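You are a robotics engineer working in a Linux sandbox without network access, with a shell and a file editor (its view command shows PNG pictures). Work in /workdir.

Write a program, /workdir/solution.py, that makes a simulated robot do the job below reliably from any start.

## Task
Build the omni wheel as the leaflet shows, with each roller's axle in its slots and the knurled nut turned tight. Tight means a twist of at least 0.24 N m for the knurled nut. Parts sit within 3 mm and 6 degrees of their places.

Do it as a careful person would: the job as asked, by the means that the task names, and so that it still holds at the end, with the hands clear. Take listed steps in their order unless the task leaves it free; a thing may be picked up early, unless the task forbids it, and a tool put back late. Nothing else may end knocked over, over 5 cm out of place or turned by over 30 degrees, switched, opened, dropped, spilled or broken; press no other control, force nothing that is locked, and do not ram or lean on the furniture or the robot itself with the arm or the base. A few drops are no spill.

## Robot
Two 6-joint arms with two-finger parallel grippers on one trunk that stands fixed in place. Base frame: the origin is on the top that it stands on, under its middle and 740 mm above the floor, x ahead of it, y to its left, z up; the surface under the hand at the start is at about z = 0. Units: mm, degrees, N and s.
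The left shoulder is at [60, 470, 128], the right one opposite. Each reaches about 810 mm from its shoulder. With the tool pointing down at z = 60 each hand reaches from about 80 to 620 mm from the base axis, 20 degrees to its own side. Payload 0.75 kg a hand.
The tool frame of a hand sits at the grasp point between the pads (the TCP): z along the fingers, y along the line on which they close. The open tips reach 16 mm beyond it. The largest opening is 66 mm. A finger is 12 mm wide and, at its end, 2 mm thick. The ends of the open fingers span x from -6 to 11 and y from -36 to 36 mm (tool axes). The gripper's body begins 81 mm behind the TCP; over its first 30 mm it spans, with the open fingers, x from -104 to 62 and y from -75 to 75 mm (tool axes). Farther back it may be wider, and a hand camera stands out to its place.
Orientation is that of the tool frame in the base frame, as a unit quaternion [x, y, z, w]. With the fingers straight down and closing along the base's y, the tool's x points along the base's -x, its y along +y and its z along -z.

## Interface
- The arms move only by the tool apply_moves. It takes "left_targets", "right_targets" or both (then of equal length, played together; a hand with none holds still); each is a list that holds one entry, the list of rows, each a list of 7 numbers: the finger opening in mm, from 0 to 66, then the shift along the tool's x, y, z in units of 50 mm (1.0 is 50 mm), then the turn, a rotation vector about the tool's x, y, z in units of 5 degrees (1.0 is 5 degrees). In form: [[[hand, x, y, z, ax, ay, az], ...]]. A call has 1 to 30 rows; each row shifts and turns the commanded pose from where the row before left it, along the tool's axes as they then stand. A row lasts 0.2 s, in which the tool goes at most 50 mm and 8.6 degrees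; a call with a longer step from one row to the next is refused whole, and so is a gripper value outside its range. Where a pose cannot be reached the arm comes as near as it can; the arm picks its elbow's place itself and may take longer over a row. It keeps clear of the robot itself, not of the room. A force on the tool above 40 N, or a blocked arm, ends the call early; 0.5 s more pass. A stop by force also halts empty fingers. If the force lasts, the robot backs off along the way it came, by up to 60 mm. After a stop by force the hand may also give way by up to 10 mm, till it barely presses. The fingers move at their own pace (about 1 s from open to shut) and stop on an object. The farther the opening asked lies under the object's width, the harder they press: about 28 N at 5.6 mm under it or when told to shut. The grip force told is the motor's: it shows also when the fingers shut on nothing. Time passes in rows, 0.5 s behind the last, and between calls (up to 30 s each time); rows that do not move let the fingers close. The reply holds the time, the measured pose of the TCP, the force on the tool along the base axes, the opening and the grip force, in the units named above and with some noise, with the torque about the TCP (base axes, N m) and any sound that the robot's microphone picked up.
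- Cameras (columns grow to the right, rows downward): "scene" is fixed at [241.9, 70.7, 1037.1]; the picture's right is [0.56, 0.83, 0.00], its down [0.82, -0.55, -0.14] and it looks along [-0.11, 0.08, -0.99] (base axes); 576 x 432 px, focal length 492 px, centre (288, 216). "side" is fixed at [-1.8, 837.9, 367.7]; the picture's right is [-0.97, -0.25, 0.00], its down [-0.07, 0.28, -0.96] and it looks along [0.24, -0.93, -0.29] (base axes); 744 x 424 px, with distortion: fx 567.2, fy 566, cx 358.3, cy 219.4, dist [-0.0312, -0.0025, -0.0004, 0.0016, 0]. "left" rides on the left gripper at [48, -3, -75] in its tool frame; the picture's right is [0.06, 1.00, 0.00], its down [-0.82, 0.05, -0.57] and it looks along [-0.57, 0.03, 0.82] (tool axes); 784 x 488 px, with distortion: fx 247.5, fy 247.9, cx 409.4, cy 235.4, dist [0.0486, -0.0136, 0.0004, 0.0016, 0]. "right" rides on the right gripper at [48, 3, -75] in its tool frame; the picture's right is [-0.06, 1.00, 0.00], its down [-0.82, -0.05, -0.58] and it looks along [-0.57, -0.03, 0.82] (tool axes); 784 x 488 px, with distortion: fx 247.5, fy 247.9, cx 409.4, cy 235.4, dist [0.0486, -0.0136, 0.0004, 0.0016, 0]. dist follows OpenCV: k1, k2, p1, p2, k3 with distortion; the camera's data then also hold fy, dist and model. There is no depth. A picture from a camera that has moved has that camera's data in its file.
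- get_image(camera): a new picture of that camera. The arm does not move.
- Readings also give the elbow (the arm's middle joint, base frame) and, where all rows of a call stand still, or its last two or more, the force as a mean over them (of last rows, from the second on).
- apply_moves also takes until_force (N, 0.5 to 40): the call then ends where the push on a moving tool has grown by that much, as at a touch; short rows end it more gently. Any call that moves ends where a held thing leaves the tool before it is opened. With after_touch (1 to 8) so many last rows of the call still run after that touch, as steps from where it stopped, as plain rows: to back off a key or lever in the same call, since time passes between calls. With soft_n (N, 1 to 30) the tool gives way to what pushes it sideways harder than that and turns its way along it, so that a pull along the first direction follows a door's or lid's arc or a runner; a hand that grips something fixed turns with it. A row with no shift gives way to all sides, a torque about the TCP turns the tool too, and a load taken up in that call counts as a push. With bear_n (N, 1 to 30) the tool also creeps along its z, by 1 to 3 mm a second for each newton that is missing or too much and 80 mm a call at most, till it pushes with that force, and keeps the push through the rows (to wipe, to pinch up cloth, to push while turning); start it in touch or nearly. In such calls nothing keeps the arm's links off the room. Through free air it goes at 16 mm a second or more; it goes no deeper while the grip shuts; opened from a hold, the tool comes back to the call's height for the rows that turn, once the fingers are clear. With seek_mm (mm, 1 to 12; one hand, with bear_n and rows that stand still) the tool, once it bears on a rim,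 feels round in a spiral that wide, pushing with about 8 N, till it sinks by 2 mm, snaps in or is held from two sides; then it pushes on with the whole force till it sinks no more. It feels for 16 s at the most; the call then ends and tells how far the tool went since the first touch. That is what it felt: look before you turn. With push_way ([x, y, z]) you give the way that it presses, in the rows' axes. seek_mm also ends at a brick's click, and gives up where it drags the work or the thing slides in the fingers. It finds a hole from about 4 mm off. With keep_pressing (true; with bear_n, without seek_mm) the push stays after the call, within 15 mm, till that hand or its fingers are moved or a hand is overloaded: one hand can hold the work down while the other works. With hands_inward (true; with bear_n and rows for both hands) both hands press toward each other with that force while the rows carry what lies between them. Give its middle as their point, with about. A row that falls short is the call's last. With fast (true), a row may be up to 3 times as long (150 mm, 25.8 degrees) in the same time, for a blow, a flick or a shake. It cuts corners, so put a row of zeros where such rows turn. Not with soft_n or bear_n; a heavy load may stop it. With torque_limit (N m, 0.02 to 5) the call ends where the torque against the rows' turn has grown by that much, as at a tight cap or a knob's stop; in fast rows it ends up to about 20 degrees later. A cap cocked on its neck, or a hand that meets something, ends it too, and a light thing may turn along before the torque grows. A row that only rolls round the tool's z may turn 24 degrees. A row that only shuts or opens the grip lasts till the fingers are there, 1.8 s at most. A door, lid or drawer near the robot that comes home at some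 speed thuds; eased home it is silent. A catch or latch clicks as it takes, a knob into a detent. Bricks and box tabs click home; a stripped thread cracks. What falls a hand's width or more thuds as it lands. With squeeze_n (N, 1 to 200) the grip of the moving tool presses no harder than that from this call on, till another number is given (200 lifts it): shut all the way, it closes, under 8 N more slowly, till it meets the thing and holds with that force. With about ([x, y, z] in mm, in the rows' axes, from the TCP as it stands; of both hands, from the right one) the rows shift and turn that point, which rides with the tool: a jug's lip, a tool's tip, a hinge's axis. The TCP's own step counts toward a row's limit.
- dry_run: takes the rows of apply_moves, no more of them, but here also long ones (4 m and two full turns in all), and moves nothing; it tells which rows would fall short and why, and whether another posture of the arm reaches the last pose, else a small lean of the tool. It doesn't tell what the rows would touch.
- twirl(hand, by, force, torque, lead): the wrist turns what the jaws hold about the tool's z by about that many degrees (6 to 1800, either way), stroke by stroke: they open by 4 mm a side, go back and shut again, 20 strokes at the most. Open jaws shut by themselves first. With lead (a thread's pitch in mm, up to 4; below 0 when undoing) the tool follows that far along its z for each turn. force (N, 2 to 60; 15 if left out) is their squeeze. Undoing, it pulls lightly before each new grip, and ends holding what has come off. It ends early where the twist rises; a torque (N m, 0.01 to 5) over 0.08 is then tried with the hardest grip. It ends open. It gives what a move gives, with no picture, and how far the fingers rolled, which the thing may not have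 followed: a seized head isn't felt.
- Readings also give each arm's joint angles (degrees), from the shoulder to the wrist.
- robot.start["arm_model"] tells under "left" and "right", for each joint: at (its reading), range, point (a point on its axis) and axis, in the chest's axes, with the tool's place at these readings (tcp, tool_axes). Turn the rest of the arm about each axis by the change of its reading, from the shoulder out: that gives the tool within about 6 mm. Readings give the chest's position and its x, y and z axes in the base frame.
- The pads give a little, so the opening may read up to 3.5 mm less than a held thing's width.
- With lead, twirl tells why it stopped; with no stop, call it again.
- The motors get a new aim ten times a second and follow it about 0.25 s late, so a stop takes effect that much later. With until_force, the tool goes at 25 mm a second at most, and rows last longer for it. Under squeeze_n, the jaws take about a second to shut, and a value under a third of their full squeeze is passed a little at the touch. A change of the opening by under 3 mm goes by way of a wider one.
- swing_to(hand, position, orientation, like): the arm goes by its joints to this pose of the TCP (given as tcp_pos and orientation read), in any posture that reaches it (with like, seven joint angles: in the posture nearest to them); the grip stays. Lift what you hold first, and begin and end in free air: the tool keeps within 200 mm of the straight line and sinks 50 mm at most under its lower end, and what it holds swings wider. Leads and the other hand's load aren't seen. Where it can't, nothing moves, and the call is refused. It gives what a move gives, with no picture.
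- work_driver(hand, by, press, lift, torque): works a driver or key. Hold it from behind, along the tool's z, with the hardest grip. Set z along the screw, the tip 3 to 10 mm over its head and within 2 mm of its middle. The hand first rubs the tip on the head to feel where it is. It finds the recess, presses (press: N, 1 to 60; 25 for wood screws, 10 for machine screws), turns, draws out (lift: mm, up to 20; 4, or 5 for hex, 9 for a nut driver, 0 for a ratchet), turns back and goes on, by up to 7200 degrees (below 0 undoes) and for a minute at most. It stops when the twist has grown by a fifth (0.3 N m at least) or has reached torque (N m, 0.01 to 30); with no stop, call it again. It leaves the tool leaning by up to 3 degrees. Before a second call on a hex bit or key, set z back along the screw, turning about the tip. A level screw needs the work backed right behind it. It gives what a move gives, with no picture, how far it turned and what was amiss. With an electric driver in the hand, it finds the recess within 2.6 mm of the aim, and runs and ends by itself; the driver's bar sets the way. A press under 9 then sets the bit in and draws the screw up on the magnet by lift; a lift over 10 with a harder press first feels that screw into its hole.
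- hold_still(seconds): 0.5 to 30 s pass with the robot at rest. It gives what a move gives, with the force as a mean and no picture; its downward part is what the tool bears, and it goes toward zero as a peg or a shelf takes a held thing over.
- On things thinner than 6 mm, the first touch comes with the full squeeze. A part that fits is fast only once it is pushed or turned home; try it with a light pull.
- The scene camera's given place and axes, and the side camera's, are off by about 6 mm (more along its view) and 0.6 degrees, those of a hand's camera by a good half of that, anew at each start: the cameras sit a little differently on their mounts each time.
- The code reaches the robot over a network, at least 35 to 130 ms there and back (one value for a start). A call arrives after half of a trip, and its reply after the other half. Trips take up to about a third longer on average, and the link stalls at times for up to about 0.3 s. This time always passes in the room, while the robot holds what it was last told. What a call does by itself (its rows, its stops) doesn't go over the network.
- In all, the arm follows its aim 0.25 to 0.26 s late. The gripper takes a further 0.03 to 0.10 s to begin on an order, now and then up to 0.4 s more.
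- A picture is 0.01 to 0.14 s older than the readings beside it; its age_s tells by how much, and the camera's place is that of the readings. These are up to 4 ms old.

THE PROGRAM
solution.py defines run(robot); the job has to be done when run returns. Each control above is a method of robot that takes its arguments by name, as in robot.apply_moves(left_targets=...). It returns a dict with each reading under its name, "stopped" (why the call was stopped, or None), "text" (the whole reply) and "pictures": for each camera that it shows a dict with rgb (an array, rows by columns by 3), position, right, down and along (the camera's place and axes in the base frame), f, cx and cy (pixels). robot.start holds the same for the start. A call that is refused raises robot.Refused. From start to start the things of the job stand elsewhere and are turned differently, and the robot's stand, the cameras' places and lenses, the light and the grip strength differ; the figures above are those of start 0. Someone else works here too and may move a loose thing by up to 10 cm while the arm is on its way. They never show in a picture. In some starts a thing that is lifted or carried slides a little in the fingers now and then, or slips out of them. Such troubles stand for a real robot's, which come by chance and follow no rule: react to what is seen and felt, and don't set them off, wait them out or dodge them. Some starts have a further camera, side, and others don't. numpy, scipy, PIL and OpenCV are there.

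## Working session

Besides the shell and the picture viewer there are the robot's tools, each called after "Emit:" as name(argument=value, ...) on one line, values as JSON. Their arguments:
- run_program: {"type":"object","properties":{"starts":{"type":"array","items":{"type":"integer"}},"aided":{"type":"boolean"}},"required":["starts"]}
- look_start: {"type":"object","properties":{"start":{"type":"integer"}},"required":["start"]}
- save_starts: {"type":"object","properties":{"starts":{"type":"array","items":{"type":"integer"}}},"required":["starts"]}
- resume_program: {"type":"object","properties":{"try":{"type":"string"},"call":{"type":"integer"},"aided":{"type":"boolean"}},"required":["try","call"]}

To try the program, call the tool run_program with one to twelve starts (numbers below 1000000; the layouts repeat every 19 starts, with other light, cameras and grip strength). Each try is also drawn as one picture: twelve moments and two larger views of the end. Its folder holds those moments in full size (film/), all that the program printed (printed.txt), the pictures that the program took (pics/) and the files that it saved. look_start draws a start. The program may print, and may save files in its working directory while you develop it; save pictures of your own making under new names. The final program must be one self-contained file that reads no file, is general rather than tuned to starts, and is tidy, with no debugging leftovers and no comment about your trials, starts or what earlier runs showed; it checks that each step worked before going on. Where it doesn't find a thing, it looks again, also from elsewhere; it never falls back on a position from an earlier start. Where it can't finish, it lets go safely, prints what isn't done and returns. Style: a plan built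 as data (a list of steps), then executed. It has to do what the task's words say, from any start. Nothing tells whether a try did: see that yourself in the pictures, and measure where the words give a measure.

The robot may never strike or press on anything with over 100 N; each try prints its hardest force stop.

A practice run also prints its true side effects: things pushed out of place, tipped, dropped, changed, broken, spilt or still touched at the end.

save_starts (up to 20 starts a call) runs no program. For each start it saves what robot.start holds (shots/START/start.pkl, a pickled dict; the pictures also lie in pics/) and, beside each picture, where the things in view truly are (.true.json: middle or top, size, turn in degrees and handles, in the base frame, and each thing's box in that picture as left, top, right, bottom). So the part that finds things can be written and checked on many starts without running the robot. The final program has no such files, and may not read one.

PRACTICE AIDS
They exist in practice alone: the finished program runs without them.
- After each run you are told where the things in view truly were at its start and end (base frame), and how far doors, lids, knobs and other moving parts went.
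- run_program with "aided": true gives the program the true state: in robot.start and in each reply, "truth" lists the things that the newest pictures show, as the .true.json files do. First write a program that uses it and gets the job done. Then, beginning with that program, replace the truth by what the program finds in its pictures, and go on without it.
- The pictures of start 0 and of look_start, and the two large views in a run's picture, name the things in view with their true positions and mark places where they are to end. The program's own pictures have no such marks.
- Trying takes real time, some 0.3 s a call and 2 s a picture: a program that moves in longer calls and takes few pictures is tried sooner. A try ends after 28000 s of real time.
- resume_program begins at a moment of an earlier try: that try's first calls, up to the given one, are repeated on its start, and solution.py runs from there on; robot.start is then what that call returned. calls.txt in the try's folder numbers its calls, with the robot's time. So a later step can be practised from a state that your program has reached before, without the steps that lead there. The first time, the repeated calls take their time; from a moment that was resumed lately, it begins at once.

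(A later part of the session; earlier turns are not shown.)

```bash
cd /workdir && cat src/a_geometry.py src/d_room.py
```

```text
"""Builds the omni wheel of the leaflet: lower hub, six rollers, upper hub, knurled nut.

The arms' readings are some millimetres and degrees off, so every part is placed by sight:
shape models are fitted to the hand cameras' pictures, which gives each part's pose relative
to the fingers.  Lengths are in mm, angles in degrees, poses are 4 x 4 matrices.
"""
import itertools
import math
from collections import Counter, namedtuple
from contextlib import contextmanager, suppress

import cv2
import numpy as np
from scipy.optimize import least_squares
from scipy.spatial.transform import Rotation

# ---------------------------------------------------------------------------- poses

UP = np.array([0.0, 0.0, 1.0])
DOWN = np.diag([-1.0, 1.0, -1.0])


def rx(deg):
    c, s = math.cos(math.radians(deg)), math.sin(math.radians(deg))
    return np.array([[1, 0, 0], [0, c, -s], [0, s, c]])


def ry(deg):
    c, s = math.cos(math.radians(deg)), math.sin(math.radians(deg))
    return np.array([[c, 0, s], [0, 1, 0], [-s, 0, c]])


def rz(deg):
    c, s = math.cos(math.radians(deg)), math.sin(math.radians(deg))
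    return np.array([[c, -s, 0], [s, c, 0], [0, 0, 1]])


def pose(turn=None, place=(0, 0, 0)):
    T = np.eye(4)
    if turn is not None:
        T[:3, :3] = turn
    T[:3, 3] = place
    return T


def shift(x=0.0, y=0.0, z=0.0):
    return pose(None, (x, y, z))


def inv(T):
    return pose(T[:3, :3].T, -T[:3, :3].T @ T[:3, 3])


def carry(T, points):
    return np.asarray(points) @ T[:3, :3].T + T[:3, 3]


def from_six(v):
    """Pose from a shift and a rotation vector."""
    return pose(Rotation.from_rotvec(v[3:6], degrees=True).as_matrix(), v[:3])


def to_six(T):
    return np.r_[T[:3, 3], Rotation.from_matrix(T[:3, :3]).as_rotvec(degrees=True)]


def norm(v):
    return float(np.linalg.norm(v))


def wrap(deg, period=360.0):
    return (deg + period / 2) % period - period / 2


def heading(T):
    return math.degrees(math.atan2(T[1, 0], T[0, 0]))


def tilt(T):
    return math.degrees(math.acos(min(1.0, abs(T[2, 2]))))


def flat(T, z=0.0):
    """The pose laid level at height z."""
    return pose(rz(heading(T)), (T[0, 3], T[1, 3], z))


def apart(A, B):
    """Distance between two poses as seen from above."""
    return norm(A[:2, 3] - B[:2, 3])


def turn_between(A, B):
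    return norm(to_six(inv(A) @ B)[3:])


def ramp(values, low, high):
    return np.clip((values - low) / (high - low), 0, 1).astype(np.float32)


# ---------------------------------------------------------------------------- kinematics

SIGN = {"left": -1.0, "right": 1.0}
UPPER_ARM, ELBOW_CRANK = math.hypot(60, 300), math.degrees(math.atan2(60, 300))
FOREARM, HAND, FOOT = 300.0, 199.8, 112.0
JOINT_LOW = np.array([-165.0, -33.0, 40.0, -70.0, 14.0, -160.0])
JOINT_HIGH = np.array([165.0, 66.0, 171.0, 70.0, 120.0, 160.0])


def shoulder(side):
    return np.array([60.0, -470.0 * SIGN[side], 128.0])


def forward(side, q):
    """Tool pose for six joint angles."""
    s = SIGN[side]
    swing = rz(s * q[0])
    elbow = shoulder(side) + swing @ ry(q[1] + ELBOW_CRANK)[:, 2] * UPPER_ARM
    fore = swing @ ry(q[1] + q[2])
    turn = fore @ rz(s * q[3]) @ ry(q[4]) @ rz(s * q[5])
    return pose(turn, elbow + fore[:, 2] * FOREARM + turn[:, 2] * HAND)


def inverse(side, T):
    """Joint angles (elbow up) for a tool pose; beyond reach the arm comes out stretched."""
    s = SIGN[side]
    w = T[:3, 3] - T[:3, 2] * HAND - shoulder(side)
    swing = math.degrees(math.atan2(w[1], w[0]))
    c = float(np.clip((w @ w - UPPER_ARM ** 2 - FOREARM ** 2) / (2 * UPPER_ARM * FOREARM), -1, 1))
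    bend = math.acos(c)
    lean = math.atan2(math.hypot(w[0], w[1]), w[2]) - math.atan2(FOREARM * math.sin(bend), UPPER_ARM + FOREARM * c)
    lift, elbow = math.degrees(lean) - ELBOW_CRANK, math.degrees(bend) + ELBOW_CRANK
    M = (rz(swing) @ ry(lift + elbow)).T @ T[:3, :3]
    wrist = np.degrees([s * math.atan2(M[1, 2], M[0, 2]), math.acos(np.clip(M[2, 2], -1, 1)),
                        s * math.atan2(M[2, 1], -M[2, 0])])
    return np.r_[s * swing, lift, elbow, wrist]


def elbow_room(q):
    """How far the upper arm, which leans back when the hand is drawn in, stays within the robot's footprint."""
    swing, lift = np.radians(q[:2])
    return FOOT - (20 - 300 * math.sin(lift)) * math.sin(swing) - 48 * abs(math.cos(swing))


def reaches(side, T, spare=0.0):
    q = inverse(side, T)
    return bool((q > JOINT_LOW + spare).all() and (q < JOINT_HIGH - spare).all() and elbow_room(q) > spare)


def to_polar(side, T):
    """A pose as swing and radius about the shoulder, height, two leans and the hand's roll."""
    x, y = T[:2, 3] - shoulder(side)[:2]
    swing = math.degrees(math.atan2(y, x))
    turn = Rotation.from_matrix((rz(swing) @ DOWN).T @ T[:3, :3]).as_euler("XYZ", degrees=True)
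    return np.r_[swing, math.hypot(x, y), T[2, 3], turn]


def from_polar(side, polar):
    swing, radius, z, a, b, roll = polar
    place = shoulder(side) * [1, 1, 0] + rz(swing) @ [radius, 0, z]
    return pose(rz(swing) @ DOWN @ rx(a) @ ry(b) @ rz(roll), place)


# ---------------------------------------------------------------------------- keeping clear

def balls(points, radius):
    """Obstacles are heaps of balls: rows of x, y, z and radius."""
    return np.c_[np.reshape(points, (-1, 3)), np.full(np.size(points) // 3, radius)]


def rod(start, end, radius):
    return balls(np.linspace(start, end, math.ceil(1.5 * norm(np.subtract(end, start)) / radius) + 1), radius)


def drum(middle, radius, top, ball):
    xy = circle(radius - ball, math.ceil(6 * radius / ball)) + middle
    return balls([ring(xy, z) for z in np.arange(top - ball, -ball, -1.3 * ball)], ball)


def slab(corners, top, ball):
    cell = ball / 2
    half = int(np.abs(corners).max() / cell) + 3
    inside = cv2.erode(filled(corners, half, cell), disc(5))[::2, ::2] > 0
    return balls(floor_grid((0, 0), (half + 0.5) * cell, top - ball, cell)[::2, ::2][inside], ball)


def placed(heap, T):
    return np.c_[carry(T, heap[:, :3]), heap[:, 3]]


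def arm_base(side):
    x, y, _ = shoulder(side)
    return np.vstack([drum((x, y), 108, 11, 6), drum((x, y), 76, 86, 14), drum((x, y), 54, 184, 16),
                      placed(slab(oblong(66, 60), 56, 16), shift(x - 132, y))])


ROBOT_BALLS = np.vstack([drum((0, 0), 56, 54, 10), drum((0, 0), 51, 70, 10), drum((0, 0), 39, 108, 12),
                         rod((0, 0, 105), (-96, 0, 400), 24), arm_base("left"), arm_base("right")])
# Walls may stand right beside the robot's feet.
WALL_BALLS = balls([(0, side * (shoulder("left")[1] + FOOT + 1e5), 0) for side in (1, -1)], 1e5)
LEAFLET_BALLS = placed(balls([(u, v, -8) for u in np.linspace(-204, 204, 18) for v in np.linspace(5, 292, 13)], 20), SHEET)
HOLDER_BALLS = np.vstack([slab(oblong(64, 66), 5, 4)] + [
    heap for y in (-51, -12.5, 12.5, 51)
    for heap in (rod((-49, y, 14), (49, y, 14), 3.2), balls([(x, y, 18) for x in (-49, -38, -5.5, 5.5, 38, 49)], 3.6))])

# A finger by sections along the tool's z (lowest x, highest x, thickness), and the boxes of the hand's body.
FINGER = {-68: (-36, 26, 44), -36: (-36, 22, 44), -20: (-15, 15.2, 17.3), TIP: (-2, 8, 1.7)}
HAND_BOXES = [((-34, 27), (0, 80), (-100, -66)), ((20, 63), (0, 16), (-88, -62)),
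              ((-112, -25), (0, 26), (-138, -86)), ((-37, 37), (0, 37), (-245, -100))]
FAR, DRAWN_IN = 30.0, 290.0


def clearance(T, opening, obstacles, load=None):
    """Least gap, up to FAR, between obstacles and the hand at the pose T, with the kind of part that it holds."""
    x, y, z = carry(inv(T), obstacles[:, :3]).T
    near = (z - obstacles[:, 3] < 45 + FAR) & (np.hypot(x, y) - obstacles[:, 3] < 115 + FAR)
    x, y, z, radius = x[near], np.abs(y[near]), z[near], obstacles[near, 3]

    def beyond(values, span):
        return np.maximum(np.maximum(span[0] - values, values - span[1]), 0) ** 2

    low, high, thick = (np.interp(z, list(FINGER), column) for column in zip(*FINGER.values()))
    boxes = HAND_BOXES + [((low, high), (opening / 2, opening / 2 + thick), (min(FINGER), TIP))]
    squares = [beyond(x, box[0]) + beyond(y, box[1]) + beyond(z, box[2]) for box in boxes]
    if load:
        squares.append(beyond(np.hypot(x, y), (0, load.bulk[0])) + beyond(z, (0, load.bulk[1])))
    return float(np.min(np.sqrt(np.min(squares, 0)) - radius, initial=FAR))


def lowest_tip(T, opening):
    return carry(T, [(x, y * (opening / 2 + 1.7), TIP) for x in (-2, 8) for y in (-1, 1)])[:, 2].min()


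def leg(side, start, end):
    """Poses, one to a row, between two polar poses; it starts and ends gently."""
    change = np.abs(end - start)
    way = math.hypot(math.radians(change[0]) * max(start[1], end[1]), norm(change[1:3]))
    turn = math.hypot(abs(end[0] - start[0] - end[5] + start[5]), norm(change[3:5]))
    count = math.ceil(max(way / 42, turn / 7.8, change[0] / 8))
    steps = np.r_[0.4, np.ones(count), 0.6, 0.25]
    return [from_polar(side, start + (end - start) * part) for part in np.cumsum(steps) / steps.sum()]


def route(side, start, goal, gap):
    """Legs from start to goal that keep clear: directly, or else higher up and nearer the shoulder."""
    a, b = to_polar(side, start), to_polar(side, goal)
    wanted = min(14.0, gap(start) - 1.5, gap(goal) - 1.5)

    def via(polar, radius, z):
        return np.r_[polar[0], np.clip(polar[1], min(210 + 2 * abs(polar[0]), DRAWN_IN), radius), z, 0, 0, polar[5]]

    ways = [[a, b]] + [[a, via(a, radius, z), via(b, radius, z), b] for z in (max(a[2], b[2]), max(a[2], b[2], 210))
                       for radius in (440, 360, DRAWN_IN)]
    best = (-np.inf, None)
    for way in ways:
        legs = [leg(side, p, q) for p, q in zip(way, way[1:]) if np.abs(q - p).max() > 0.5]
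        least = min((gap(T) if reaches(side, T, -6) else -FAR for poses in legs for T in poses), default=FAR)
        if least >= wanted:
            return legs
        best = max(best, (least, legs), key=lambda entry: entry[0])
    if best[0] < min(wanted, 0) - 2:
        raise Setback("there is no clear way for the %s hand" % side)
    return best[1]


# ---------------------------------------------------------------------------- the parts and how they can be held

Hold = namedtuple("Hold", "cost tool opening width")
LEANS = {0: 0, 15: 4, -15: 4, 30: 5, -30: 5}
ANY_TURN = dict.fromkeys(range(0, 360, 15), 0)
PLAIN = 3.0
HOVER = 68.0


class Kind:
    """A kind of part.

    rest: height of its origin on the table; bulk: its radius and depth in the hand; floor: how low over its
    origin the fingertips may come; play: how it may move in the fingers, along and about its own axes.
    """

    def __init__(self, name, shape, heap, rest=0.0, bulk=None, floor=0.0, play=None, holds=()):
        self.name, self.shape, self.balls, self.rest, self.bulk = name, shape, heap, rest, bulk
        self.floor, self.play, self.holds = floor, play, sorted(holds, key=lambda hold: hold.cost)


class Part:
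    """A thing on the table and where it was last seen."""

    def __init__(self, kind, T):
        self.kind, self.pose = kind, T


def holds(middle, width, turns, openings, depths, places, leans=LEANS):
    """Tool poses in a part's frame; each choice is a table of values and what they cost.

    A hold that costs less than PLAIN is one from which the part can be built in directly.
    """
    return [Hold(turns[turn] + leans[lean] + openings[opening] + depths[depth] + places[place],
                 pose(rz(turn) @ DOWN @ ry(lean), (0, 0, middle)) @ shift(*place, depth - TIP), opening, width)
            for turn, lean, opening, depth, place in itertools.product(turns, leans, openings, depths, places)]


ROLLER_BALLS = np.vstack([balls([(x, 0, 0) for x in (-4, 0, 4)], 11.5), rod((-20, 0, 0), (20, 0, 0), 2.2),
                          placed(balls([ring(circle(7.2, 12), z) for z in (-12, -8, 8, 12)], 3.2), ALONG_X)])
A_ROLLER = Kind("roller", ROLLER, ROLLER_BALLS, ROLLER_RADIUS, (25, 21), -9.5, (3, 0.5, 3, 0.01, 5, 2),
                holds(0, 23, {0: 0, 180: 0, 15: 2, -15: 2, 165: 2, 195: 2}, {37: 0, 31: 0.6, 27: 1.6}, {8: 0, 4: 1.2},
                      {(-3, 0): 0, (-3, 1): 0.4, (-3, -1): 0.4, (-7.5, 0): 3, (1.5, 0): 3})
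                + holds(0, 44, {90: 4, 270: 4}, {56: 0, 50: 1}, {6.5: 0, 4: 1}, {(-3, 0): 0}))
A_LOWER_HUB = Kind("lower hub", with_rollers(LOWER_HUB, range(6)),
                   np.vstack([slab(star(GAP), 15, 3), balls((0, 0, 10), 14), rod((0, 0, 24), (0, 0, 40), 6.5)]),
                   0.0, (64, 42), 24, (3, 3, 2, 3, 3, 6), holds(36, 12, ANY_TURN, {32: 0}, {10: 0}, {(-2.5, 0): 0}, {0: 0}))
AN_UPPER_HUB = Kind("upper hub", UPPER_HUB, np.vstack([slab(star(GAP), 8.5, 3), slab(circle(BOSS_RADIUS), 19.5, 5)]),
                    0.0, (64, 27), 9.5, (3, 3, 2, 3, 3, 3),
                    holds(14, 44, ANY_TURN, {60: 0}, {3.5: 0, 1.5: 2}, {(-2.5, 0): 0}))
A_NUT = Kind("nut", NUT, drum((0, 0), NUT_RADIUS, NUT_HEIGHT, 6), 0.0, (18, 20), 2, (3, 3, 2, 0.3, 0.3, 0.01),
             holds(7.5, 34, ANY_TURN, {50: 0, 42: 1}, {4.5: 0, 2: 2}, {(-0.5, 0): 0}))
A_HOLDER = Kind("holder", HOLDER, HOLDER_BALLS)


def lying(kind, T, eye):
    """A part's pose as seen from the eye, laid on the table if it is about there."""
    if abs(T[2, 3] - kind.rest) > 3.5 or tilt(T) > 6:
        return T
    return pose(rz(heading(T)), eye + (T[:3, 3] - eye) * (kind.rest - eye[2]) / (T[2, 3] - eye[2]))
```

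```bash
cd /workdir && cat src/b_vision.py src/c_search.py
```

```text
# ---------------------------------------------------------------------------- pictures

def sample(image, uv):
    uv = np.asarray(uv, np.float32)
    return cv2.remap(image, uv[..., 0], uv[..., 1], cv2.INTER_LINEAR, borderMode=cv2.BORDER_REPLICATE)


def disc(size):
    return cv2.getStructuringElement(cv2.MORPH_ELLIPSE, (size, size))


class Picture:
    """A picture with its lens, its camera's pose and a map for each colour of the job."""

    def __init__(self, data, camera=None):
        self.image = data["rgb"].astype(np.float32)
        self.size = np.array(self.image.shape[1::-1])
        self.focal = np.array([data["f"], data.get("fy", data["f"])])
        self.centre = np.array([data["cx"], data["cy"]])
        self.lens = np.array(data.get("dist", np.zeros(5)), float)
        if camera is None:
            axes = np.array([data["right"], data["down"], data["along"]]).T
            camera = pose(Rotation.from_matrix(axes).as_matrix(), data["position"])
        self.camera = camera
        self.hidden = np.zeros(self.image.shape[:2], np.uint8)
        smooth = cv2.GaussianBlur(self.image, (0, 0), 0.7)
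        pixels = smooth[::4, ::4].reshape(-1, 3)
        level = pixels.mean(1)
        grey = (level > 0.55 * np.percentile(level, 90)) & (np.ptp(pixels, axis=1) < 0.3 * level)
        balanced = smooth / np.median(pixels[grey] if grey.any() else pixels + 1, 0)
        red, green, blue = np.log(balanced + 0.05).transpose(2, 0, 1)
        light = balanced.max(2).astype(np.float32)
        colour = ramp(np.abs(blue - red), 0.2, 0.5)
        warm, yellow = ramp(red - blue, 0.25, 0.75), ramp((green - blue) / np.maximum(red - blue, 0.1), 0.62, 0.7)
        dark = ramp(light, 0.68, 0.48)
        self.maps = {"blue": ramp(blue - red, 0.08, 0.38), "orange": warm * (1 - yellow), "yellow": warm * yellow,
                     "black": dark * (1 - colour), "light": light,
                     "cream": ramp((red + green) / 2 - blue, 0.03, 0.09) * (1 - warm) * (1 - dark)}
        self.blackness = (-2.0 * np.log(light + 0.05) - colour).astype(np.float32)

    def pixel(self, points):
        """Pixels of points given in the camera's frame."""
        depth = np.maximum(points[..., 2], 1.0)
        x, y = points[..., 0] / depth, points[..., 1] / depth
        r2 = x * x + y * y
        k1, k2, p1, p2, k3 = self.lens
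        r = np.minimum(r2, 4.0)
        gain = 1 + r * (k1 + r * (k2 + r * k3))
        return np.stack([x * gain + 2 * p1 * x * y + p2 * (r2 + 2 * x * x),
                         y * gain + 2 * p2 * x * y + p1 * (r2 + 2 * y * y)], -1) * self.focal + self.centre

    def project(self, points):
        """Pixels of points in the room, and whether each lies in the picture."""
        local = carry(inv(self.camera), points)
        uv = self.pixel(local)
        return uv, (uv >= 0).all(-1) & (uv <= self.size - 1).all(-1) & (local[..., 2] > 5)

    def at(self, points, *names):
        """Whether a grid of points in the room is in free view, and these maps' values there."""
        uv, seen = self.project(points)
        seen &= sample(self.hidden, uv) == 0
        return [seen] + [sample(self.maps[name], uv) * seen for name in names]

    def hide(self, shape, T, margin=1):
        """Leaves out of all fits what the shape covers at the pose T."""
        self.hidden |= cv2.dilate(shape.mask(self, inv(self.camera) @ T), np.ones((2 * margin + 1,) * 2, np.uint8))


# ---------------------------------------------------------------------------- shapes

class Loft:
    """A solid spanned by rings of equally many corners, each running counter-clockwise."""

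    def __init__(self, rings):
        self.corners = V = np.asarray(rings, float)
        W = np.roll(V, -1, 1)
        self.normals = np.cross(W[1:] - V[:-1], V[1:] - W[:-1])
        self.middles = (V[1:] + V[:-1] + W[1:] + W[:-1]) / 4
        self.caps = [-np.cross(V[0], W[0]).sum(0), np.cross(V[-1], W[-1]).sum(0)]

    def moved(self, T):
        return Loft(carry(T, self.corners))

    def facing(self, eye):
        return np.einsum("ijk,ijk->ij", self.normals, eye - self.middles) > 0

    def rim(self, eye):
        """Both ends of the edges that part faces turned to the eye from faces turned away."""
        V, front = self.corners, self.facing(eye)
        count = V.shape[1]
        caps = [np.full(count, normal @ (eye - V[i, 0]) > 0) for normal, i in zip(self.caps, (0, -1))]
        bands = np.vstack([caps[0], front, caps[1]])
        i, j = np.nonzero(bands[1:] != bands[:-1])
        k, m = np.nonzero(front != np.roll(front, 1, 1))
        a, b = np.vstack([V[i, j], V[k + 1, m]]), np.vstack([V[i, (j + 1) % count], V[k, m]])
        keep = np.r_[bands[1:][i, j], front[k, m]][:, None]
        return np.where(keep, a, b), np.where(keep, b, a)

    def paint(self, picture, T, mask):
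        local = carry(T, self.corners)
        if local[..., 2].min() < 3:
            return
        uv = np.round(np.clip(picture.pixel(local), -3000, 3000) * 16).astype(np.int32)
        nxt = np.roll(uv, -1, 1)
        for quad in np.stack([uv[:-1], nxt[:-1], nxt[1:], uv[1:]], 2)[self.facing(inv(T)[:3, 3])]:
            cv2.fillConvexPoly(mask, quad, 1, cv2.LINE_8, 4)
        for cap in (uv[0], uv[-1]):
            cv2.fillPoly(mask, [cap], 1, cv2.LINE_8, 4)


def ring(xy, z):
    return np.c_[xy, np.full(len(xy), z)]


def prism(xy, low, high):
    return Loft([ring(xy, low), ring(xy, high)])


def circle(radius, count=36, start=0.0):
    angles = np.radians(start + np.arange(count) * 360.0 / count)
    return radius * np.c_[np.cos(angles), np.sin(angles)]


def oblong(x, y):
    return np.array([[-x, -y], [x, -y], [x, y], [-x, y]], float)


def star(half_gap):
    """Outline of a hub from one side of the gap that opens along +x."""
    half = np.array(half_gap, float)
    start = math.asin(half[-1, 1] / HUB_RADIUS)
    angles = np.linspace(start, math.pi / 3 - start, 6)
    sector = np.vstack([half[::-1] * [1, -1], half, HUB_RADIUS * np.c_[np.cos(angles), np.sin(angles)]])
    return np.vstack([sector @ rz(60 * k)[:2, :2].T for k in range(6)])


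class Shape:
    """The solids whose outline is fitted, further ones that only hide it, and its colour."""

    def __init__(self, colour, solids, others=()):
        self.colour, self.solids, self.others = colour, list(solids), list(others)

    def mask(self, picture, T):
        """Pixels covered by the shape at the pose T in the camera's frame."""
        mask = np.zeros(picture.size[::-1], np.uint8)
        for solid in self.solids + self.others:
            solid.paint(picture, T, mask)
        return mask


HUB_RADIUS, BOSS_RADIUS, NUT_RADIUS, NUT_HEIGHT, ROLLER_RADIUS, SLOT_RADIUS = 61.0, 22.0, 17.0, 15.0, 11.5, 52.0
# Heights in the built wheel: the axles, the undersides of the upper hub and of the nut, the bolt's end.
AXLE_HEIGHT, UPPER_SEAT, NUT_SEAT, BOLT_TOP = 12.0, 16.0, 36.0, 46.0
GAP = [(25.0, 8.52), (38.5, 15.83)]
SLOT = [(49.6, 15.83), (49.6, 22.7), (54.4, 22.7), (54.4, 15.83)]
ALONG_X = pose(np.array([[0.0, 0, 1], [1, 0, 0], [0, 1, 0]]))

LOWER_HUB = Shape("blue", [prism(star(GAP), 0, 10), prism(star(GAP + SLOT), 10, 14.6)],
                  [prism(circle(14, 6, 30), 14, 23), prism(circle(6.3, 16), 23, BOLT_TOP)])
UPPER_HUB = Shape("orange", [prism(star(GAP), 0, 8.0), prism(circle(BOSS_RADIUS, 48), 8.0, 18.8)])
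NUT = Shape("yellow", [Loft([ring(circle(NUT_RADIUS - bevel, 48), z)
                             for bevel, z in ((1, 0), (0, 1), (0, NUT_HEIGHT - 1), (1, NUT_HEIGHT))])])
ROLLER = Shape("black", [Loft([ring(circle(ROLLER_RADIUS - 1.8 * t * t, 40), 15 * t)
                               for t in np.linspace(-1, 1, 7)]).moved(ALONG_X)],
               [prism(circle(2.4, 12), -22, 22).moved(ALONG_X)])
HOLDER = Shape("cream", [prism(oblong(64, 66), 0, 5)], [prism(oblong(52, 54), 5, 21)])
SHEET = pose(np.array([[0.0, 0, -1], [-1, 0, 0], [0, 1, 0]]) @ rx(-28))
LEAFLET = Shape("cream", [prism(oblong(27, 26) + [u, v], -2, 0).moved(SHEET)
                          for u in np.linspace(-187, 187, 8) for v in np.linspace(22, 276, 6)])
TIP = 16.0


def slot(k):
    """Where the k-th roller belongs, in the lower hub's frame."""
    return pose(rz(60 * k)) @ pose(rz(90), (SLOT_RADIUS, 0, AXLE_HEIGHT))


def with_rollers(shape, slots, z=0.0):
    """The shape, whose underside lies z above the lower hub's, as hidden by the rollers in these slots."""
    body = Loft([ring(circle(radius, 12), x) for x, radius in ((-16, 10.6), (0, 12.5), (16, 10.6))])
    seats = [shift(z=-z) @ slot(k) @ ALONG_X for k in slots]
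    return Shape(shape.colour, shape.solids, shape.others + [body.moved(T) for T in seats])


WHEEL = with_rollers(UPPER_HUB, range(6), UPPER_SEAT)


def fingers(opening):
    """The fingers in the tool's frame; only their ends have a true outline."""
    tip = TIP, [(-1.93, 0), (8, 0), (8, 1.67), (-1.93, 1.67)]
    middle = -20, [(-14.7, 3.46), (12, 3.46), (15.22, 17.24), (-6.7, 17.24)]
    root = -52, [(-28, 4), (17, 4), (22, 34), (-28, 34)]
    carriage = [(-36, 14), (21.5, 14), (21.5, 44), (-36, 44)]

    def lofts(*sections):
        return [Loft([ring((np.array(xy) + [0, opening / 2])[::side] * [1, side], z) for z, xy in sections])
                for side in (1, -1)]

    return Shape("black", lofts(middle, tip), lofts(root, middle) + lofts((-68, carriage), (-36, carriage)))


# ---------------------------------------------------------------------------- fitting shapes to pictures

def outline(picture, T, shape, spacing=2.5):
    """Points of the shape's visible outline, with their pixels and outward directions."""
    a, b = (np.vstack(part) for part in zip(*(solid.rim(inv(T)[:3, 3]) for solid in shape.solids)))
    length = np.linalg.norm(picture.pixel(carry(T, a)) - picture.pixel(carry(T, b)), axis=1)
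    ends = np.cumsum(np.minimum(length, 150.0))
    marks = np.arange(spacing / 2, ends[-1], spacing)
    edge = np.searchsorted(ends, marks)
    points = b[edge] + (a - b)[edge] * ((ends[edge] - marks) / np.minimum(length[edge], 150.0))[:, None]
    uv = picture.pixel(carry(T, points))
    along = picture.pixel(carry(T, points + 0.01 * (b - a)[edge])) - uv
    out = along[:, ::-1] * [-1, 1] / (np.linalg.norm(along, axis=1, keepdims=True) + 1e-12)

    def covered(mask, distance):
        at = np.clip(np.round(uv + distance * out).astype(int), 0, picture.size - 1)
        return mask[at[:, 1], at[:, 0]] > 0

    own = shape.mask(picture, T)
    keep = (uv > 4).all(1) & (uv < picture.size - 5).all(1) & ~covered(own, 1.8) & ~covered(own, 3.5)
    keep &= ~(covered(picture.hidden, -2.5) | covered(picture.hidden, 0) | covered(picture.hidden, 2.5))
    return points[keep], uv[keep], out[keep]


def find_edges(picture, colour, uv, out, reach):
    """How far along each direction the colour ends, and whether it was seen to end."""
    steps = np.arange(-reach - 3, reach + 3.01, 0.5)
    grid = uv[:, None] + steps[None, :, None] * out[:, None]
    across = (out[:, ::-1] * [-1, 1])[:, None]
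    rgb = sum(sample(picture.image, grid + k * across) for k in (-1, 0, 1)) / 3
    slope = np.pad(np.linalg.norm(rgb[:, 2:] - rgb[:, :-2], axis=2), ((0, 0), (1, 1)))
    inside = sample(picture.maps[colour], grid)
    level = sample(picture.blackness, grid) if colour == "black" else inside
    drop = np.pad(np.minimum(level[:, :-8] - level[:, 8:], 1) * (inside[:, :-8] > 0.45), ((0, 0), (4, 4)))
    peak = (slope >= np.roll(slope, 1, 1)) & (slope > np.roll(slope, -1, 1)) & (drop > 0.4)
    score = peak * drop * np.sqrt(np.minimum(slope, 25)) * np.exp(-0.5 * (steps / (0.8 * reach)) ** 2)
    rows, best = np.arange(len(uv)), score.argmax(1).clip(1, len(steps) - 2)
    before, top, after = (slope[rows, best + k] for k in (-1, 0, 1))
    return steps[best] + 0.25 * (before - after) / np.minimum(before - 2 * top + after, -1e-6), score[rows, best] > 0


class Fit:
    """A shape's pose in the room; how many outline points agree, what share they are, how sure the pose is."""

    def __init__(self, T, count=0, share=0.0, spread=None):
        self.pose, self.count, self.share = T, count, share
        self.spread = np.full(6, np.inf) if spread is None else spread

    def good(self, count, share):
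        return self.count >= count and self.share >= share


def fit_shape(picture, shape, guess, doubt, reaches=(10, 7, 4, 3, 2), prior=None):
    """Moves the shape from the guess till its outline lies on the picture's edges.

    doubt: how far the shape may lie from the prior (else the guess), along and about its own axes.
    """
    T = inv(picture.camera) @ guess
    anchor = inv(inv(picture.camera) @ (guess if prior is None else prior))
    stiffness = 1 / np.asarray(doubt, float) ** 2
    for reach in reaches:
        points, uv, out = outline(picture, T, shape)
        total = len(points)
        if total < 8:
            return Fit(guess)
        offset, seen = find_edges(picture, shape.colour, uv, out, reach)
        if seen.sum() < 8:
            return Fit(guess)
        points, edges, out = points[seen], (uv + out * offset[:, None])[seen], out[seen]
        noise = max(reach / 5, 0.4)
        for _ in range(4):
            uv = picture.pixel(carry(T, points))
            miss = ((edges - uv) * out).sum(1)
            J = np.stack([((picture.pixel(carry(T @ probe, points)) - uv) * out).sum(1) for probe in PROBES], 1) * 100
            weight = 1 / (noise * (1 + (miss / (1.5 * noise)) ** 2)) ** 2
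            H = J.T @ (J * weight[:, None]) + np.diag(stiffness)
            T = T @ from_six(np.linalg.solve(H, J.T @ (weight * miss) - stiffness * to_six(anchor @ T)))
    count = int((np.abs(miss) < 0.9).sum())
    return Fit(picture.camera @ T, count, count / total, np.sqrt(np.diag(np.linalg.inv(H))))


PROBES = [from_six(0.01 * axis) for axis in np.eye(6)]


def fit_near(picture, shape, guess, doubt, slack):
    """Fits an outline that lies within slack of the guess; from afar, height and tilt are taken as guessed."""
    distance = norm(picture.camera[:3, 3] - guess[:3, 3])
    if distance > 450:
        doubt = np.array(doubt) * [1, 1, 0, 0, 0, 1] + 0.01
    reach = float(np.clip(slack * picture.focal[0] / distance, 3, 14))
    return fit_shape(picture, shape, guess, doubt, np.round(np.geomspace(reach, 2, 2 + int(reach ** 0.5))))


def best_guess(picture, shape, guess, others):
    """Of the poses `others`, all near the guess, the one whose outline best parts the colour from the rest."""
    points, _, out = outline(picture, inv(picture.camera) @ guess, shape, 4.0)
    if not len(points):
        return guess
    uv = picture.project(np.stack([carry(T, points) for T in others]))[0]
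    colour = picture.maps[shape.colour]
    return others[int((sample(colour, uv - 2.5 * out) - sample(colour, uv + 2.5 * out)).sum(1).argmax())]


# ---------------------------------------------------------------------------- finding things

CELL = 2.0
TABLE_MIDDLE, TABLE_REACH = (260.0, 0.0), 460.0
# The leaflet's figures: place on the sheet, half width, half height, colour.
FIGURES = [(-136, 198, 54, 46, "blue"), (138, 207, 42, 36, "orange"), (-136, 42, 58, 30, "orange"),
           (0, 73, 60, 50, "orange"), (138, 66, 52, 52, "orange")]


def floor_grid(middle, reach, z, cell=CELL):
    span = np.arange(-int(reach / cell), int(reach / cell) + 1) * cell
    x, y = np.meshgrid(middle[0] + span, middle[1] + span)
    return np.stack([x, y, np.full_like(x, z)], -1)


def filled(corners, half, cell=CELL):
    """A polygon as a square mask with its origin in the middle."""
    mask = np.zeros((2 * half + 1,) * 2, np.uint8)
    return cv2.fillPoly(mask, [np.round((corners / cell + half) * 16).astype(np.int32)], 1, cv2.LINE_8, 4)


def match_outline(picture, colour, corners, z, yaws, middle, reach):
    """Level pose and score (1 at best) of the outline that fits the colour best within reach of middle."""
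    half = int(np.linalg.norm(corners, axis=1).max() / CELL) + 5
    floor = floor_grid(middle, reach + half * CELL, z)
    seen, top, black = picture.at(floor, colour, "black")
    rest = (1 - top) * (1 - 0.7 * black) * seen
    best = (None, -np.inf)
    for yaw in yaws:
        turned = (corners @ rz(yaw)[:2, :2].T).astype(np.float32)
        inner = filled(turned, half)
        outer = cv2.dilate(filled(cv2.convexHull(turned), half), disc(9)) > cv2.dilate(inner, disc(3))
        score = (cv2.matchTemplate(top - 0.5 * rest, inner.astype(np.float32), cv2.TM_CCORR)
                 - cv2.matchTemplate(top, outer.astype(np.float32), cv2.TM_CCORR)) / inner.sum()
        _, value, _, (i, j) = cv2.minMaxLoc(score)
        if value > best[1]:
            best = (pose(rz(yaw), floor[j + half, i + half] * [1, 1, 0]), value)
    return best


def find_hub(picture, shape, middle, reach, z=0.0):
    """Fit of a hub whose underside lies about z above the table."""
    top = z + shape.solids[0].corners[-1, 0, 2]
    guess, score = match_outline(picture, shape.colour, star(GAP), top, range(0, 60, 4), middle, reach)
    if score < 0.2:
        return None
    fit = fit_near(picture, shape, shift(z=z) @ guess, (15, 15, 15, 6, 6, 6), 9)
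    return fit if fit.good(30, 0.5) else None


def find_holder(picture, middle, reach):
    """Fit of the roller holder, with its x along the rails."""
    guess, score = match_outline(picture, "cream", oblong(65, 65), 5, range(0, 90, 5), middle, reach)
    if score < 0.3:
        return None
    seen, light = picture.at(carry(guess, floor_grid((0, 0), 48, 12, 1.0)), "light")
    across, along = (np.abs(np.diff(cv2.medianBlur(light, 3), axis=axis))[~np.diff(seen, axis=axis)].sum()
                     for axis in (0, 1))
    fit = fit_near(picture, HOLDER, guess @ pose(rz(0 if across > along else 90)), (6, 6, 3, 0.5, 0.5, 4), 7)
    return fit if fit.good(30, 0.45) else None


def lumps(mask, floor, least):
    """Middles of the mask's lumps that are at least so wide, widest first."""
    depth = cv2.GaussianBlur(cv2.distanceTransform(mask.astype(np.uint8), cv2.DIST_L2, 5), (0, 0), 1.5) * CELL
    places = []
    while depth.max() > least / 2 and len(places) < 40:
        j, i = np.unravel_index(depth.argmax(), depth.shape)
        places.append(floor[j, i])
        cv2.circle(depth, (int(i), int(j)), int(20 / CELL), 0, -1)
    return places


def wide_patches(mask, width):
    """The parts of a mask that span more than this width."""
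    _, labels, stats, _ = cv2.connectedComponentsWithStats(mask.astype(np.uint8))
    return (stats[:, 2:4].max(1) * CELL > width)[labels] & mask


def find_rollers(picture, middle, reach):
    """Fits of the rollers within reach of middle, best first."""
    floor = floor_grid(middle, reach + 30, 13.0)
    seen, light, black = picture.at(floor, "light", "black")
    light[~seen] = np.median(light[seen]) if seen.any() else 1.0
    dark = (light < 0.6 * cv2.morphologyEx(light, cv2.MORPH_CLOSE, disc(27))) & (black > 0.3)
    fits = [max((fit_near(picture, ROLLER, pose(rz(yaw), place), (8, 8, 4, 0.01, 4, 25), 5) for yaw in range(0, 180, 45)),
                key=lambda fit: fit.count) for place in lumps(dark & ~wide_patches(dark, 150), floor, 12)]
    kept = []
    for fit in sorted(fits, key=lambda fit: -fit.share):
        if fit.good(6, 0.5) and all(apart(fit.pose, other.pose) > 15 for other in kept):
            kept.append(fit)
    return kept


def find_nut(picture, middle, reach, z=0.0):
    """Fit of the nut, whose underside lies about z above the table."""
    floor = floor_grid(middle, reach + 60, z + NUT_HEIGHT / 2)
    yellow = picture.at(floor, "yellow")[1] > 0.4
    yellow = cv2.morphologyEx((yellow & ~wide_patches(yellow, 75)).astype(np.uint8), cv2.MORPH_CLOSE, disc(9))
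    fits = [fit_near(picture, NUT, shift(x, y, z), (10, 10, 8, 2, 2, 0.01), 6) for x, y, _ in lumps(yellow, floor, 16)]
    return max((fit for fit in fits if fit.good(8, 0.45)), key=lambda fit: fit.share, default=None)


def find_bin(picture):
    """Points along the edge of the table's area that the yellow bin may stand on."""
    reach = TABLE_REACH + 200
    floor = floor_grid(TABLE_MIDDLE, reach, 0.0)
    foot = picture.at(floor, "yellow")[1] > 0.4
    foot = cv2.morphologyEx(wide_patches(foot, 75).astype(np.uint8), cv2.MORPH_CLOSE, disc(25))
    seen, yellow, black = picture.at(floor_grid(TABLE_MIDDLE, reach, 60.0), "yellow", "black")
    area = cv2.morphologyEx(foot & (~seen | (yellow + black > 0.4)), cv2.MORPH_OPEN, disc(7))
    edges = cv2.findContours(area, cv2.RETR_EXTERNAL, cv2.CHAIN_APPROX_NONE)[0]
    return [floor[j, i, :2] for edge in edges for i, j in edge[::9, 0]]


def find_leaflet(picture):
    """Pose of the middle of the leaflet's foot, from the colours of its figures."""
    marks = []
    for u, v, wide, high, colour in FIGURES:
        marks += [(u + x * wide, v + y * high, colour) for radius in (0.35, 0.85) for x, y in circle(radius, 9)]
        marks += [(u + x * (wide + 10), v + y * (high + 10), "paper") for x, y in circle(1, 12)]
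    points = carry(SHEET, [(u, v, 0) for u, v, _ in marks])
    inked = {name: cv2.GaussianBlur(picture.maps[name], (0, 0), 2.0) for name in ("blue", "orange")}
    inked["paper"] = -(inked["blue"] + inked["orange"])
    names = np.array([name for _, _, name in marks])

    def best_around(x, y, yaw, spans, steps):
        best = (-np.inf,)
        places = floor_grid((x, y), spans[0], 0.0, steps[0]).reshape(-1, 1, 3)
        for turn in yaw + np.arange(-spans[1], spans[1] + 0.1, steps[1]):
            uv, seen = picture.project(places + points @ rz(turn).T)
            score = sum((sample(ink, uv[:, names == name]) * seen[:, names == name]).sum(1) for name, ink in inked.items())
            best = max(best, (score.max(), *places[score.argmax(), 0, :2], turn))
        return best

    score, x, y, yaw = best_around(*best_around(450, 0, 0, (250, 24), (10, 6))[1:], (12, 6), (2, 1.5))
    return pose(rz(yaw), (x, y, 0)) if score > 22 else None
```

```bash
cd /workdir; cat dev/debug.py dev/ed.py dev/tplan.py; ls runs | tail -30
```

```text
# ============================================================================ DEBUG (not in the final file)
import pickle, time, traceback
np.set_printoptions(precision=1, suppress=True, linewidth=200)
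DBG = {"n": 0, "t": 0.0, "truth": None, "log": [], "depth": 0, "job": None, "stack": []}
TRACE = open("trace.txt", "w")

def say(*a):
    TRACE.write("%3d %5.0f %s%s\n" % (DBG["n"], DBG["t"], "  " * DBG["depth"], " ".join(str(x) for x in a))); TRACE.flush()

class Proxy:
    def __init__(self, robot):
        self._r, self.start, self.Refused = robot, robot.start, robot.Refused
    def __getattr__(self, name):
        f = getattr(self._r, name)
        def g(**k):
            r = f(**k); DBG["n"] += 1
            DBG["t"] = r.get("t", DBG["t"])
            if r.get("truth"): DBG["truth"] = r["truth"]
            if r.get("stopped"): say("STOPPED", r["stopped"])
            for line in r.get("text", "").split("\n"):
                if "sound" in line or "heard" in line or "short" in line: say("TEXT", line)
            if name == "get_image" and k["camera"] == "scene": DBG["log"].append((DBG["n"], "scene", list(DBG["stack"]), None, None, None, r.get("truth")))
            return r
        return g

def brief(x):
    if isinstance(x, Arm): return x.side
    if isinstance(x, Kind): return x.name
    if isinstance(x, Part): return "%s@%s" % (x.kind.name, brief(x.pose))
    if isinstance(x, Hold): return "hold(%.1f,%s,%d,%d)" % (x.cost, brief(x.tool), x.opening, x.width)
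    if isinstance(x, Fit): return "fit(%s,%d,%.2f)" % (brief(x.pose), x.count, x.share)
    if isinstance(x, np.ndarray) and x.shape == (4, 4): return "(%.1f %.1f %.1f h%.1f t%.1f)" % (*x[:3, 3], heading(x), tilt(x))
    if isinstance(x, np.ndarray) and x.size > 12: return "arr"
    if isinstance(x, (list, tuple)): return "[" + " ".join(brief(y) for y in x) + "]"
    if isinstance(x, float): return "%.2f" % x
    if isinstance(x, (Picture, Shape)): return ""
    return str(x)

def traced(cls, name, after=None, quiet=False):
    f = getattr(cls, name)
    def g(self, *a, **k):
        if not quiet: say(name, *[brief(x) for x in a])
        DBG["depth"] += 1; DBG["stack"].append(name)
        try:
            r = f(self, *a, **k)
            if after: say(name if quiet else "=", after(self, r, *a))
            return r
        except Setback as e:
            say("!!", name, e); raise
        finally:
            DBG["depth"] -= 1; DBG["stack"].pop()
    setattr(cls, name, g)
    return g

def true(name):
    return [(t["centre"], t["yaw"], t["tilt"]) for t in DBG["truth"] or [] if t["name"] == name]

_look = Arm.look
def look(self):
    p = _look(self)
    job = DBG["job"]
    DBG["log"].append((DBG["n"], self.side, list(DBG["stack"]), self.pose, self.mount, self.opening, DBG["truth"],
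                       dict(hub=job.hub, held=self.held, load=self.load and self.load.name, seated=set(job.seated), nut=job.nut_height, q=self.q, leaflet=job.leaflet)))
    return p
Arm.look = look
_init = Job.__init__
def init(self, robot):
    _init(self, robot); DBG["job"] = self
Job.__init__ = init

_fit_near, _seated, _fit_shape = fit_near, is_seated_roller, fit_shape
def fit_near(picture, shape, guess, doubt, slack):
    f = _fit_near(picture, shape, guess, doubt, slack)
    if shape.colour in ("blue", "orange"): say("  fit", shape.colour, brief(f))
    return f
def is_seated_roller(picture, seat):
    f = fit_shape(picture, ROLLER, seat, (2, 2, 3, 0.01, 4, 4), (5, 4, 3, 2)); r = _seated(picture, seat)
    say("  seat", r, to_six(inv(seat) @ f.pose), f.count, "%.2f" % f.share)
    return r

force = lambda a: np.array(a.reply[a.side + "_ft_force"])
traced(Arm, "nudge", lambda s, r, T: "z%.1f miss %s F%s" % (T[2, 3], to_six(inv(T) @ s.pose), force(s)), True)
traced(Arm, "set_grip", lambda s, r, o: "%.1f -> %.1f" % (o, s.opening), True)
traced(Arm, "turn", lambda s, r, by, *a: "%.0f stop %s roll %.0f twist %.2f F%s %s" % (by, r, s.roll, s.twist, force(s), brief(s.pose)), True)
traced(Arm, "press", lambda s, r, f: "%s %.0f F%s" % (s.side, f, force(s)), True)
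traced(Arm, "sweep", lambda s, r, q: "%s tip %s q %s F%s" % (s.side, carry(s.pose, FINGERTIP), s.q, force(s)), True)
traced(Arm, "resume")
traced(Arm, "descend", lambda s, r, *a: "" if r else "BLOCKED", True)
_follow = Arm.follow
def follow(self, path, rest=0):
    path = np.vstack([self.q, path]); _follow(self, path[1:], rest)
    DBG["leads"].append((self.side, self.q, self.aim - self.q, path[-1] - path[max(len(path) - 4, 0)], rest, bool(self.load)))
Arm.follow = follow
DBG["leads"] = []
traced(Arm, "calibrate_mount", lambda s, r: "%s %s %s" % (s.side, s.mount_known, to_six(s.mount)), True)
traced(Bench, "move", lambda s, r, a, g: "%s to %s miss %s roll %.0f" % (a.side, brief(g), a.miss(g), a.roll), True)
traced(Bench, "notice", lambda s, r, *a: brief(r), True)
traced(Bench, "overlook", lambda s, r: "leaflet %s bin %s" % (brief(s.leaflet), len(s.bin) and np.min(s.bin, 0)), True)
traced(Bench, "see_load", lambda s, r, a, p: brief(a.held) + " pitch %.1f" % np.degrees(np.arcsin(a.held[2, 0])), True)
traced(Bench, "approach", lambda s, r, *a: brief(r))
for name in ("take", "put_down", "lay_aside", "search"): traced(Bench, name)
traced(Job, "see_nut", lambda s, r, p: "%s true %s" % (s.nut_height and round(s.nut_height, 1), true("knurled nut")), True)
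for name in ("around_nut", "stroke"): traced(Job, name)
afters = {"calibrate": lambda s, r: "%s %s scene %s" % (s.arms[0].offsets, s.arms[1].offsets, s.scene_error),
          "tighten": lambda s, r: "twists %s true %s %s" % (s.twists, true("knurled nut"), true("lower hub")),
          "inspect": lambda s, r: "%s %s %s" % (s.seated, s.covered, s.nut_height)}
_new = {name: traced(Job, name, afters.get(name)) for name in {step.action.__name__ for step in PLAN}}
PLAN[:] = [step._replace(action=_new[step.action.__name__]) for step in PLAN]
_run = run
def run(robot):
    try:
        _run(Proxy(robot))
    except Exception:
        print(traceback.format_exc()); say(traceback.format_exc())
    finally:
        print("t=%.0f calls=%d cpu=%.0f" % (DBG["t"], DBG["n"], time.process_time()))
        pickle.dump(DBG["log"], open("log.pkl", "wb")); pickle.dump(DBG["leads"], open("leads.pkl", "wb"))
def sub(path, old, new):
    path='/workdir/src/'+path+'.py'
    s=open(path).read(); assert s.count(old)==1, (path, old, s.count(old)); open(path,'w').write(s.replace(old,new))
def between(path, start, end, new):
    """replace from start up to (not including) end"""
    path='/workdir/src/'+path+'.py'
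    s=open(path).read(); assert s.count(start)==1, (path, start, s.count(start))
    i=s.index(start); j=s.index(end,i+1) if end else len(s)
    open(path,'w').write(s[:i]+new+s[j:])
from u import *
class R:
    class Refused(Exception): pass
KN={'roller':A_ROLLER,'lower hub':A_LOWER_HUB,'upper hub':AN_UPPER_HUB,'knurled nut':A_NUT,'roller holder':A_HOLDER}
def make(st):
    r=R(); r.start=pickle.load(open(f'../shots/{st}/start.pkl','rb'))
    j=Job(r); seen=set()
    for t in truth(st):
        c=t['centre']; key=(t['name'],round(c[0]/5),round(c[1]/5))
        if t['name'] in KN:
            k=KN[t['name']]
            yaw=t['yaw']+(90 if k is A_HOLDER else 0)
            j.parts.append(Part(k,pose(rz(yaw),(c[0],c[1],(c[2] if c[2]>13 else 11.5) if k is A_ROLLER else 0))))
        if t['name']=='leaflet':
            a=t['yaw']+90; j.leaflet=pose(rz(a),np.r_[np.array(c[:2])-96*rz(a)[:2,0],0])
        if t['name']=='parts bin':
            j.bin=[(c[0]+x,c[1]+y) for x in np.linspace(-118,118,12) for y in (-75,75)]+[(c[0]-118,c[1]+y) for y in np.linspace(-75,75,8)]
    return j
if __name__=='__main__':
  for st in range(19):
    j=make(st); t0=time.time()
    print(st,j.hub[:2,3],'suits',j.suits(j.hub),'workers',[a.side for a in j.workers(j.hub)],'slots',[len(j.open_slots(a,j.hub)) for a in j.arms],'%.2fs'%(time.time()-t0))
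    for p in j.parts:
        if p.kind in (A_HOLDER,A_LOWER_HUB): continue
        hs=[j.likely_hold(a,p) for a in j.arms]
        if min([h.cost for h in hs if h]+[99])>0.5:
            print('     ',p.kind.name,p.pose[:3,3],[h and '%.1f tilt%d turn%d w%d o%d'%(h.cost,round(tilt(h.tool)),round(wrap(heading(inv(p.pose)@h.tool),180)),h.width,h.opening) for h in hs])
    print('      %.1fs'%(time.time()-t0), 'plain', [sum(1 for p in j.known(A_ROLLER) if j.best_hold(a,p,j.obstacles(p),PLAIN)) for a in j.arms])
023_start25
023_start27
023_start29
023_start31
023_start34
024_start0
024_start4
025_start23
025_start4
025_start42
026_start23
026_start4
026_start42
027_start39
027_start40
027_start43
027_start44
027_start46
027_start47
027_start48
027_start50
027_start51
027_start52
027_start53
027_start55
028_start23
028_start4
028_start42
029_start44
030_start47
```

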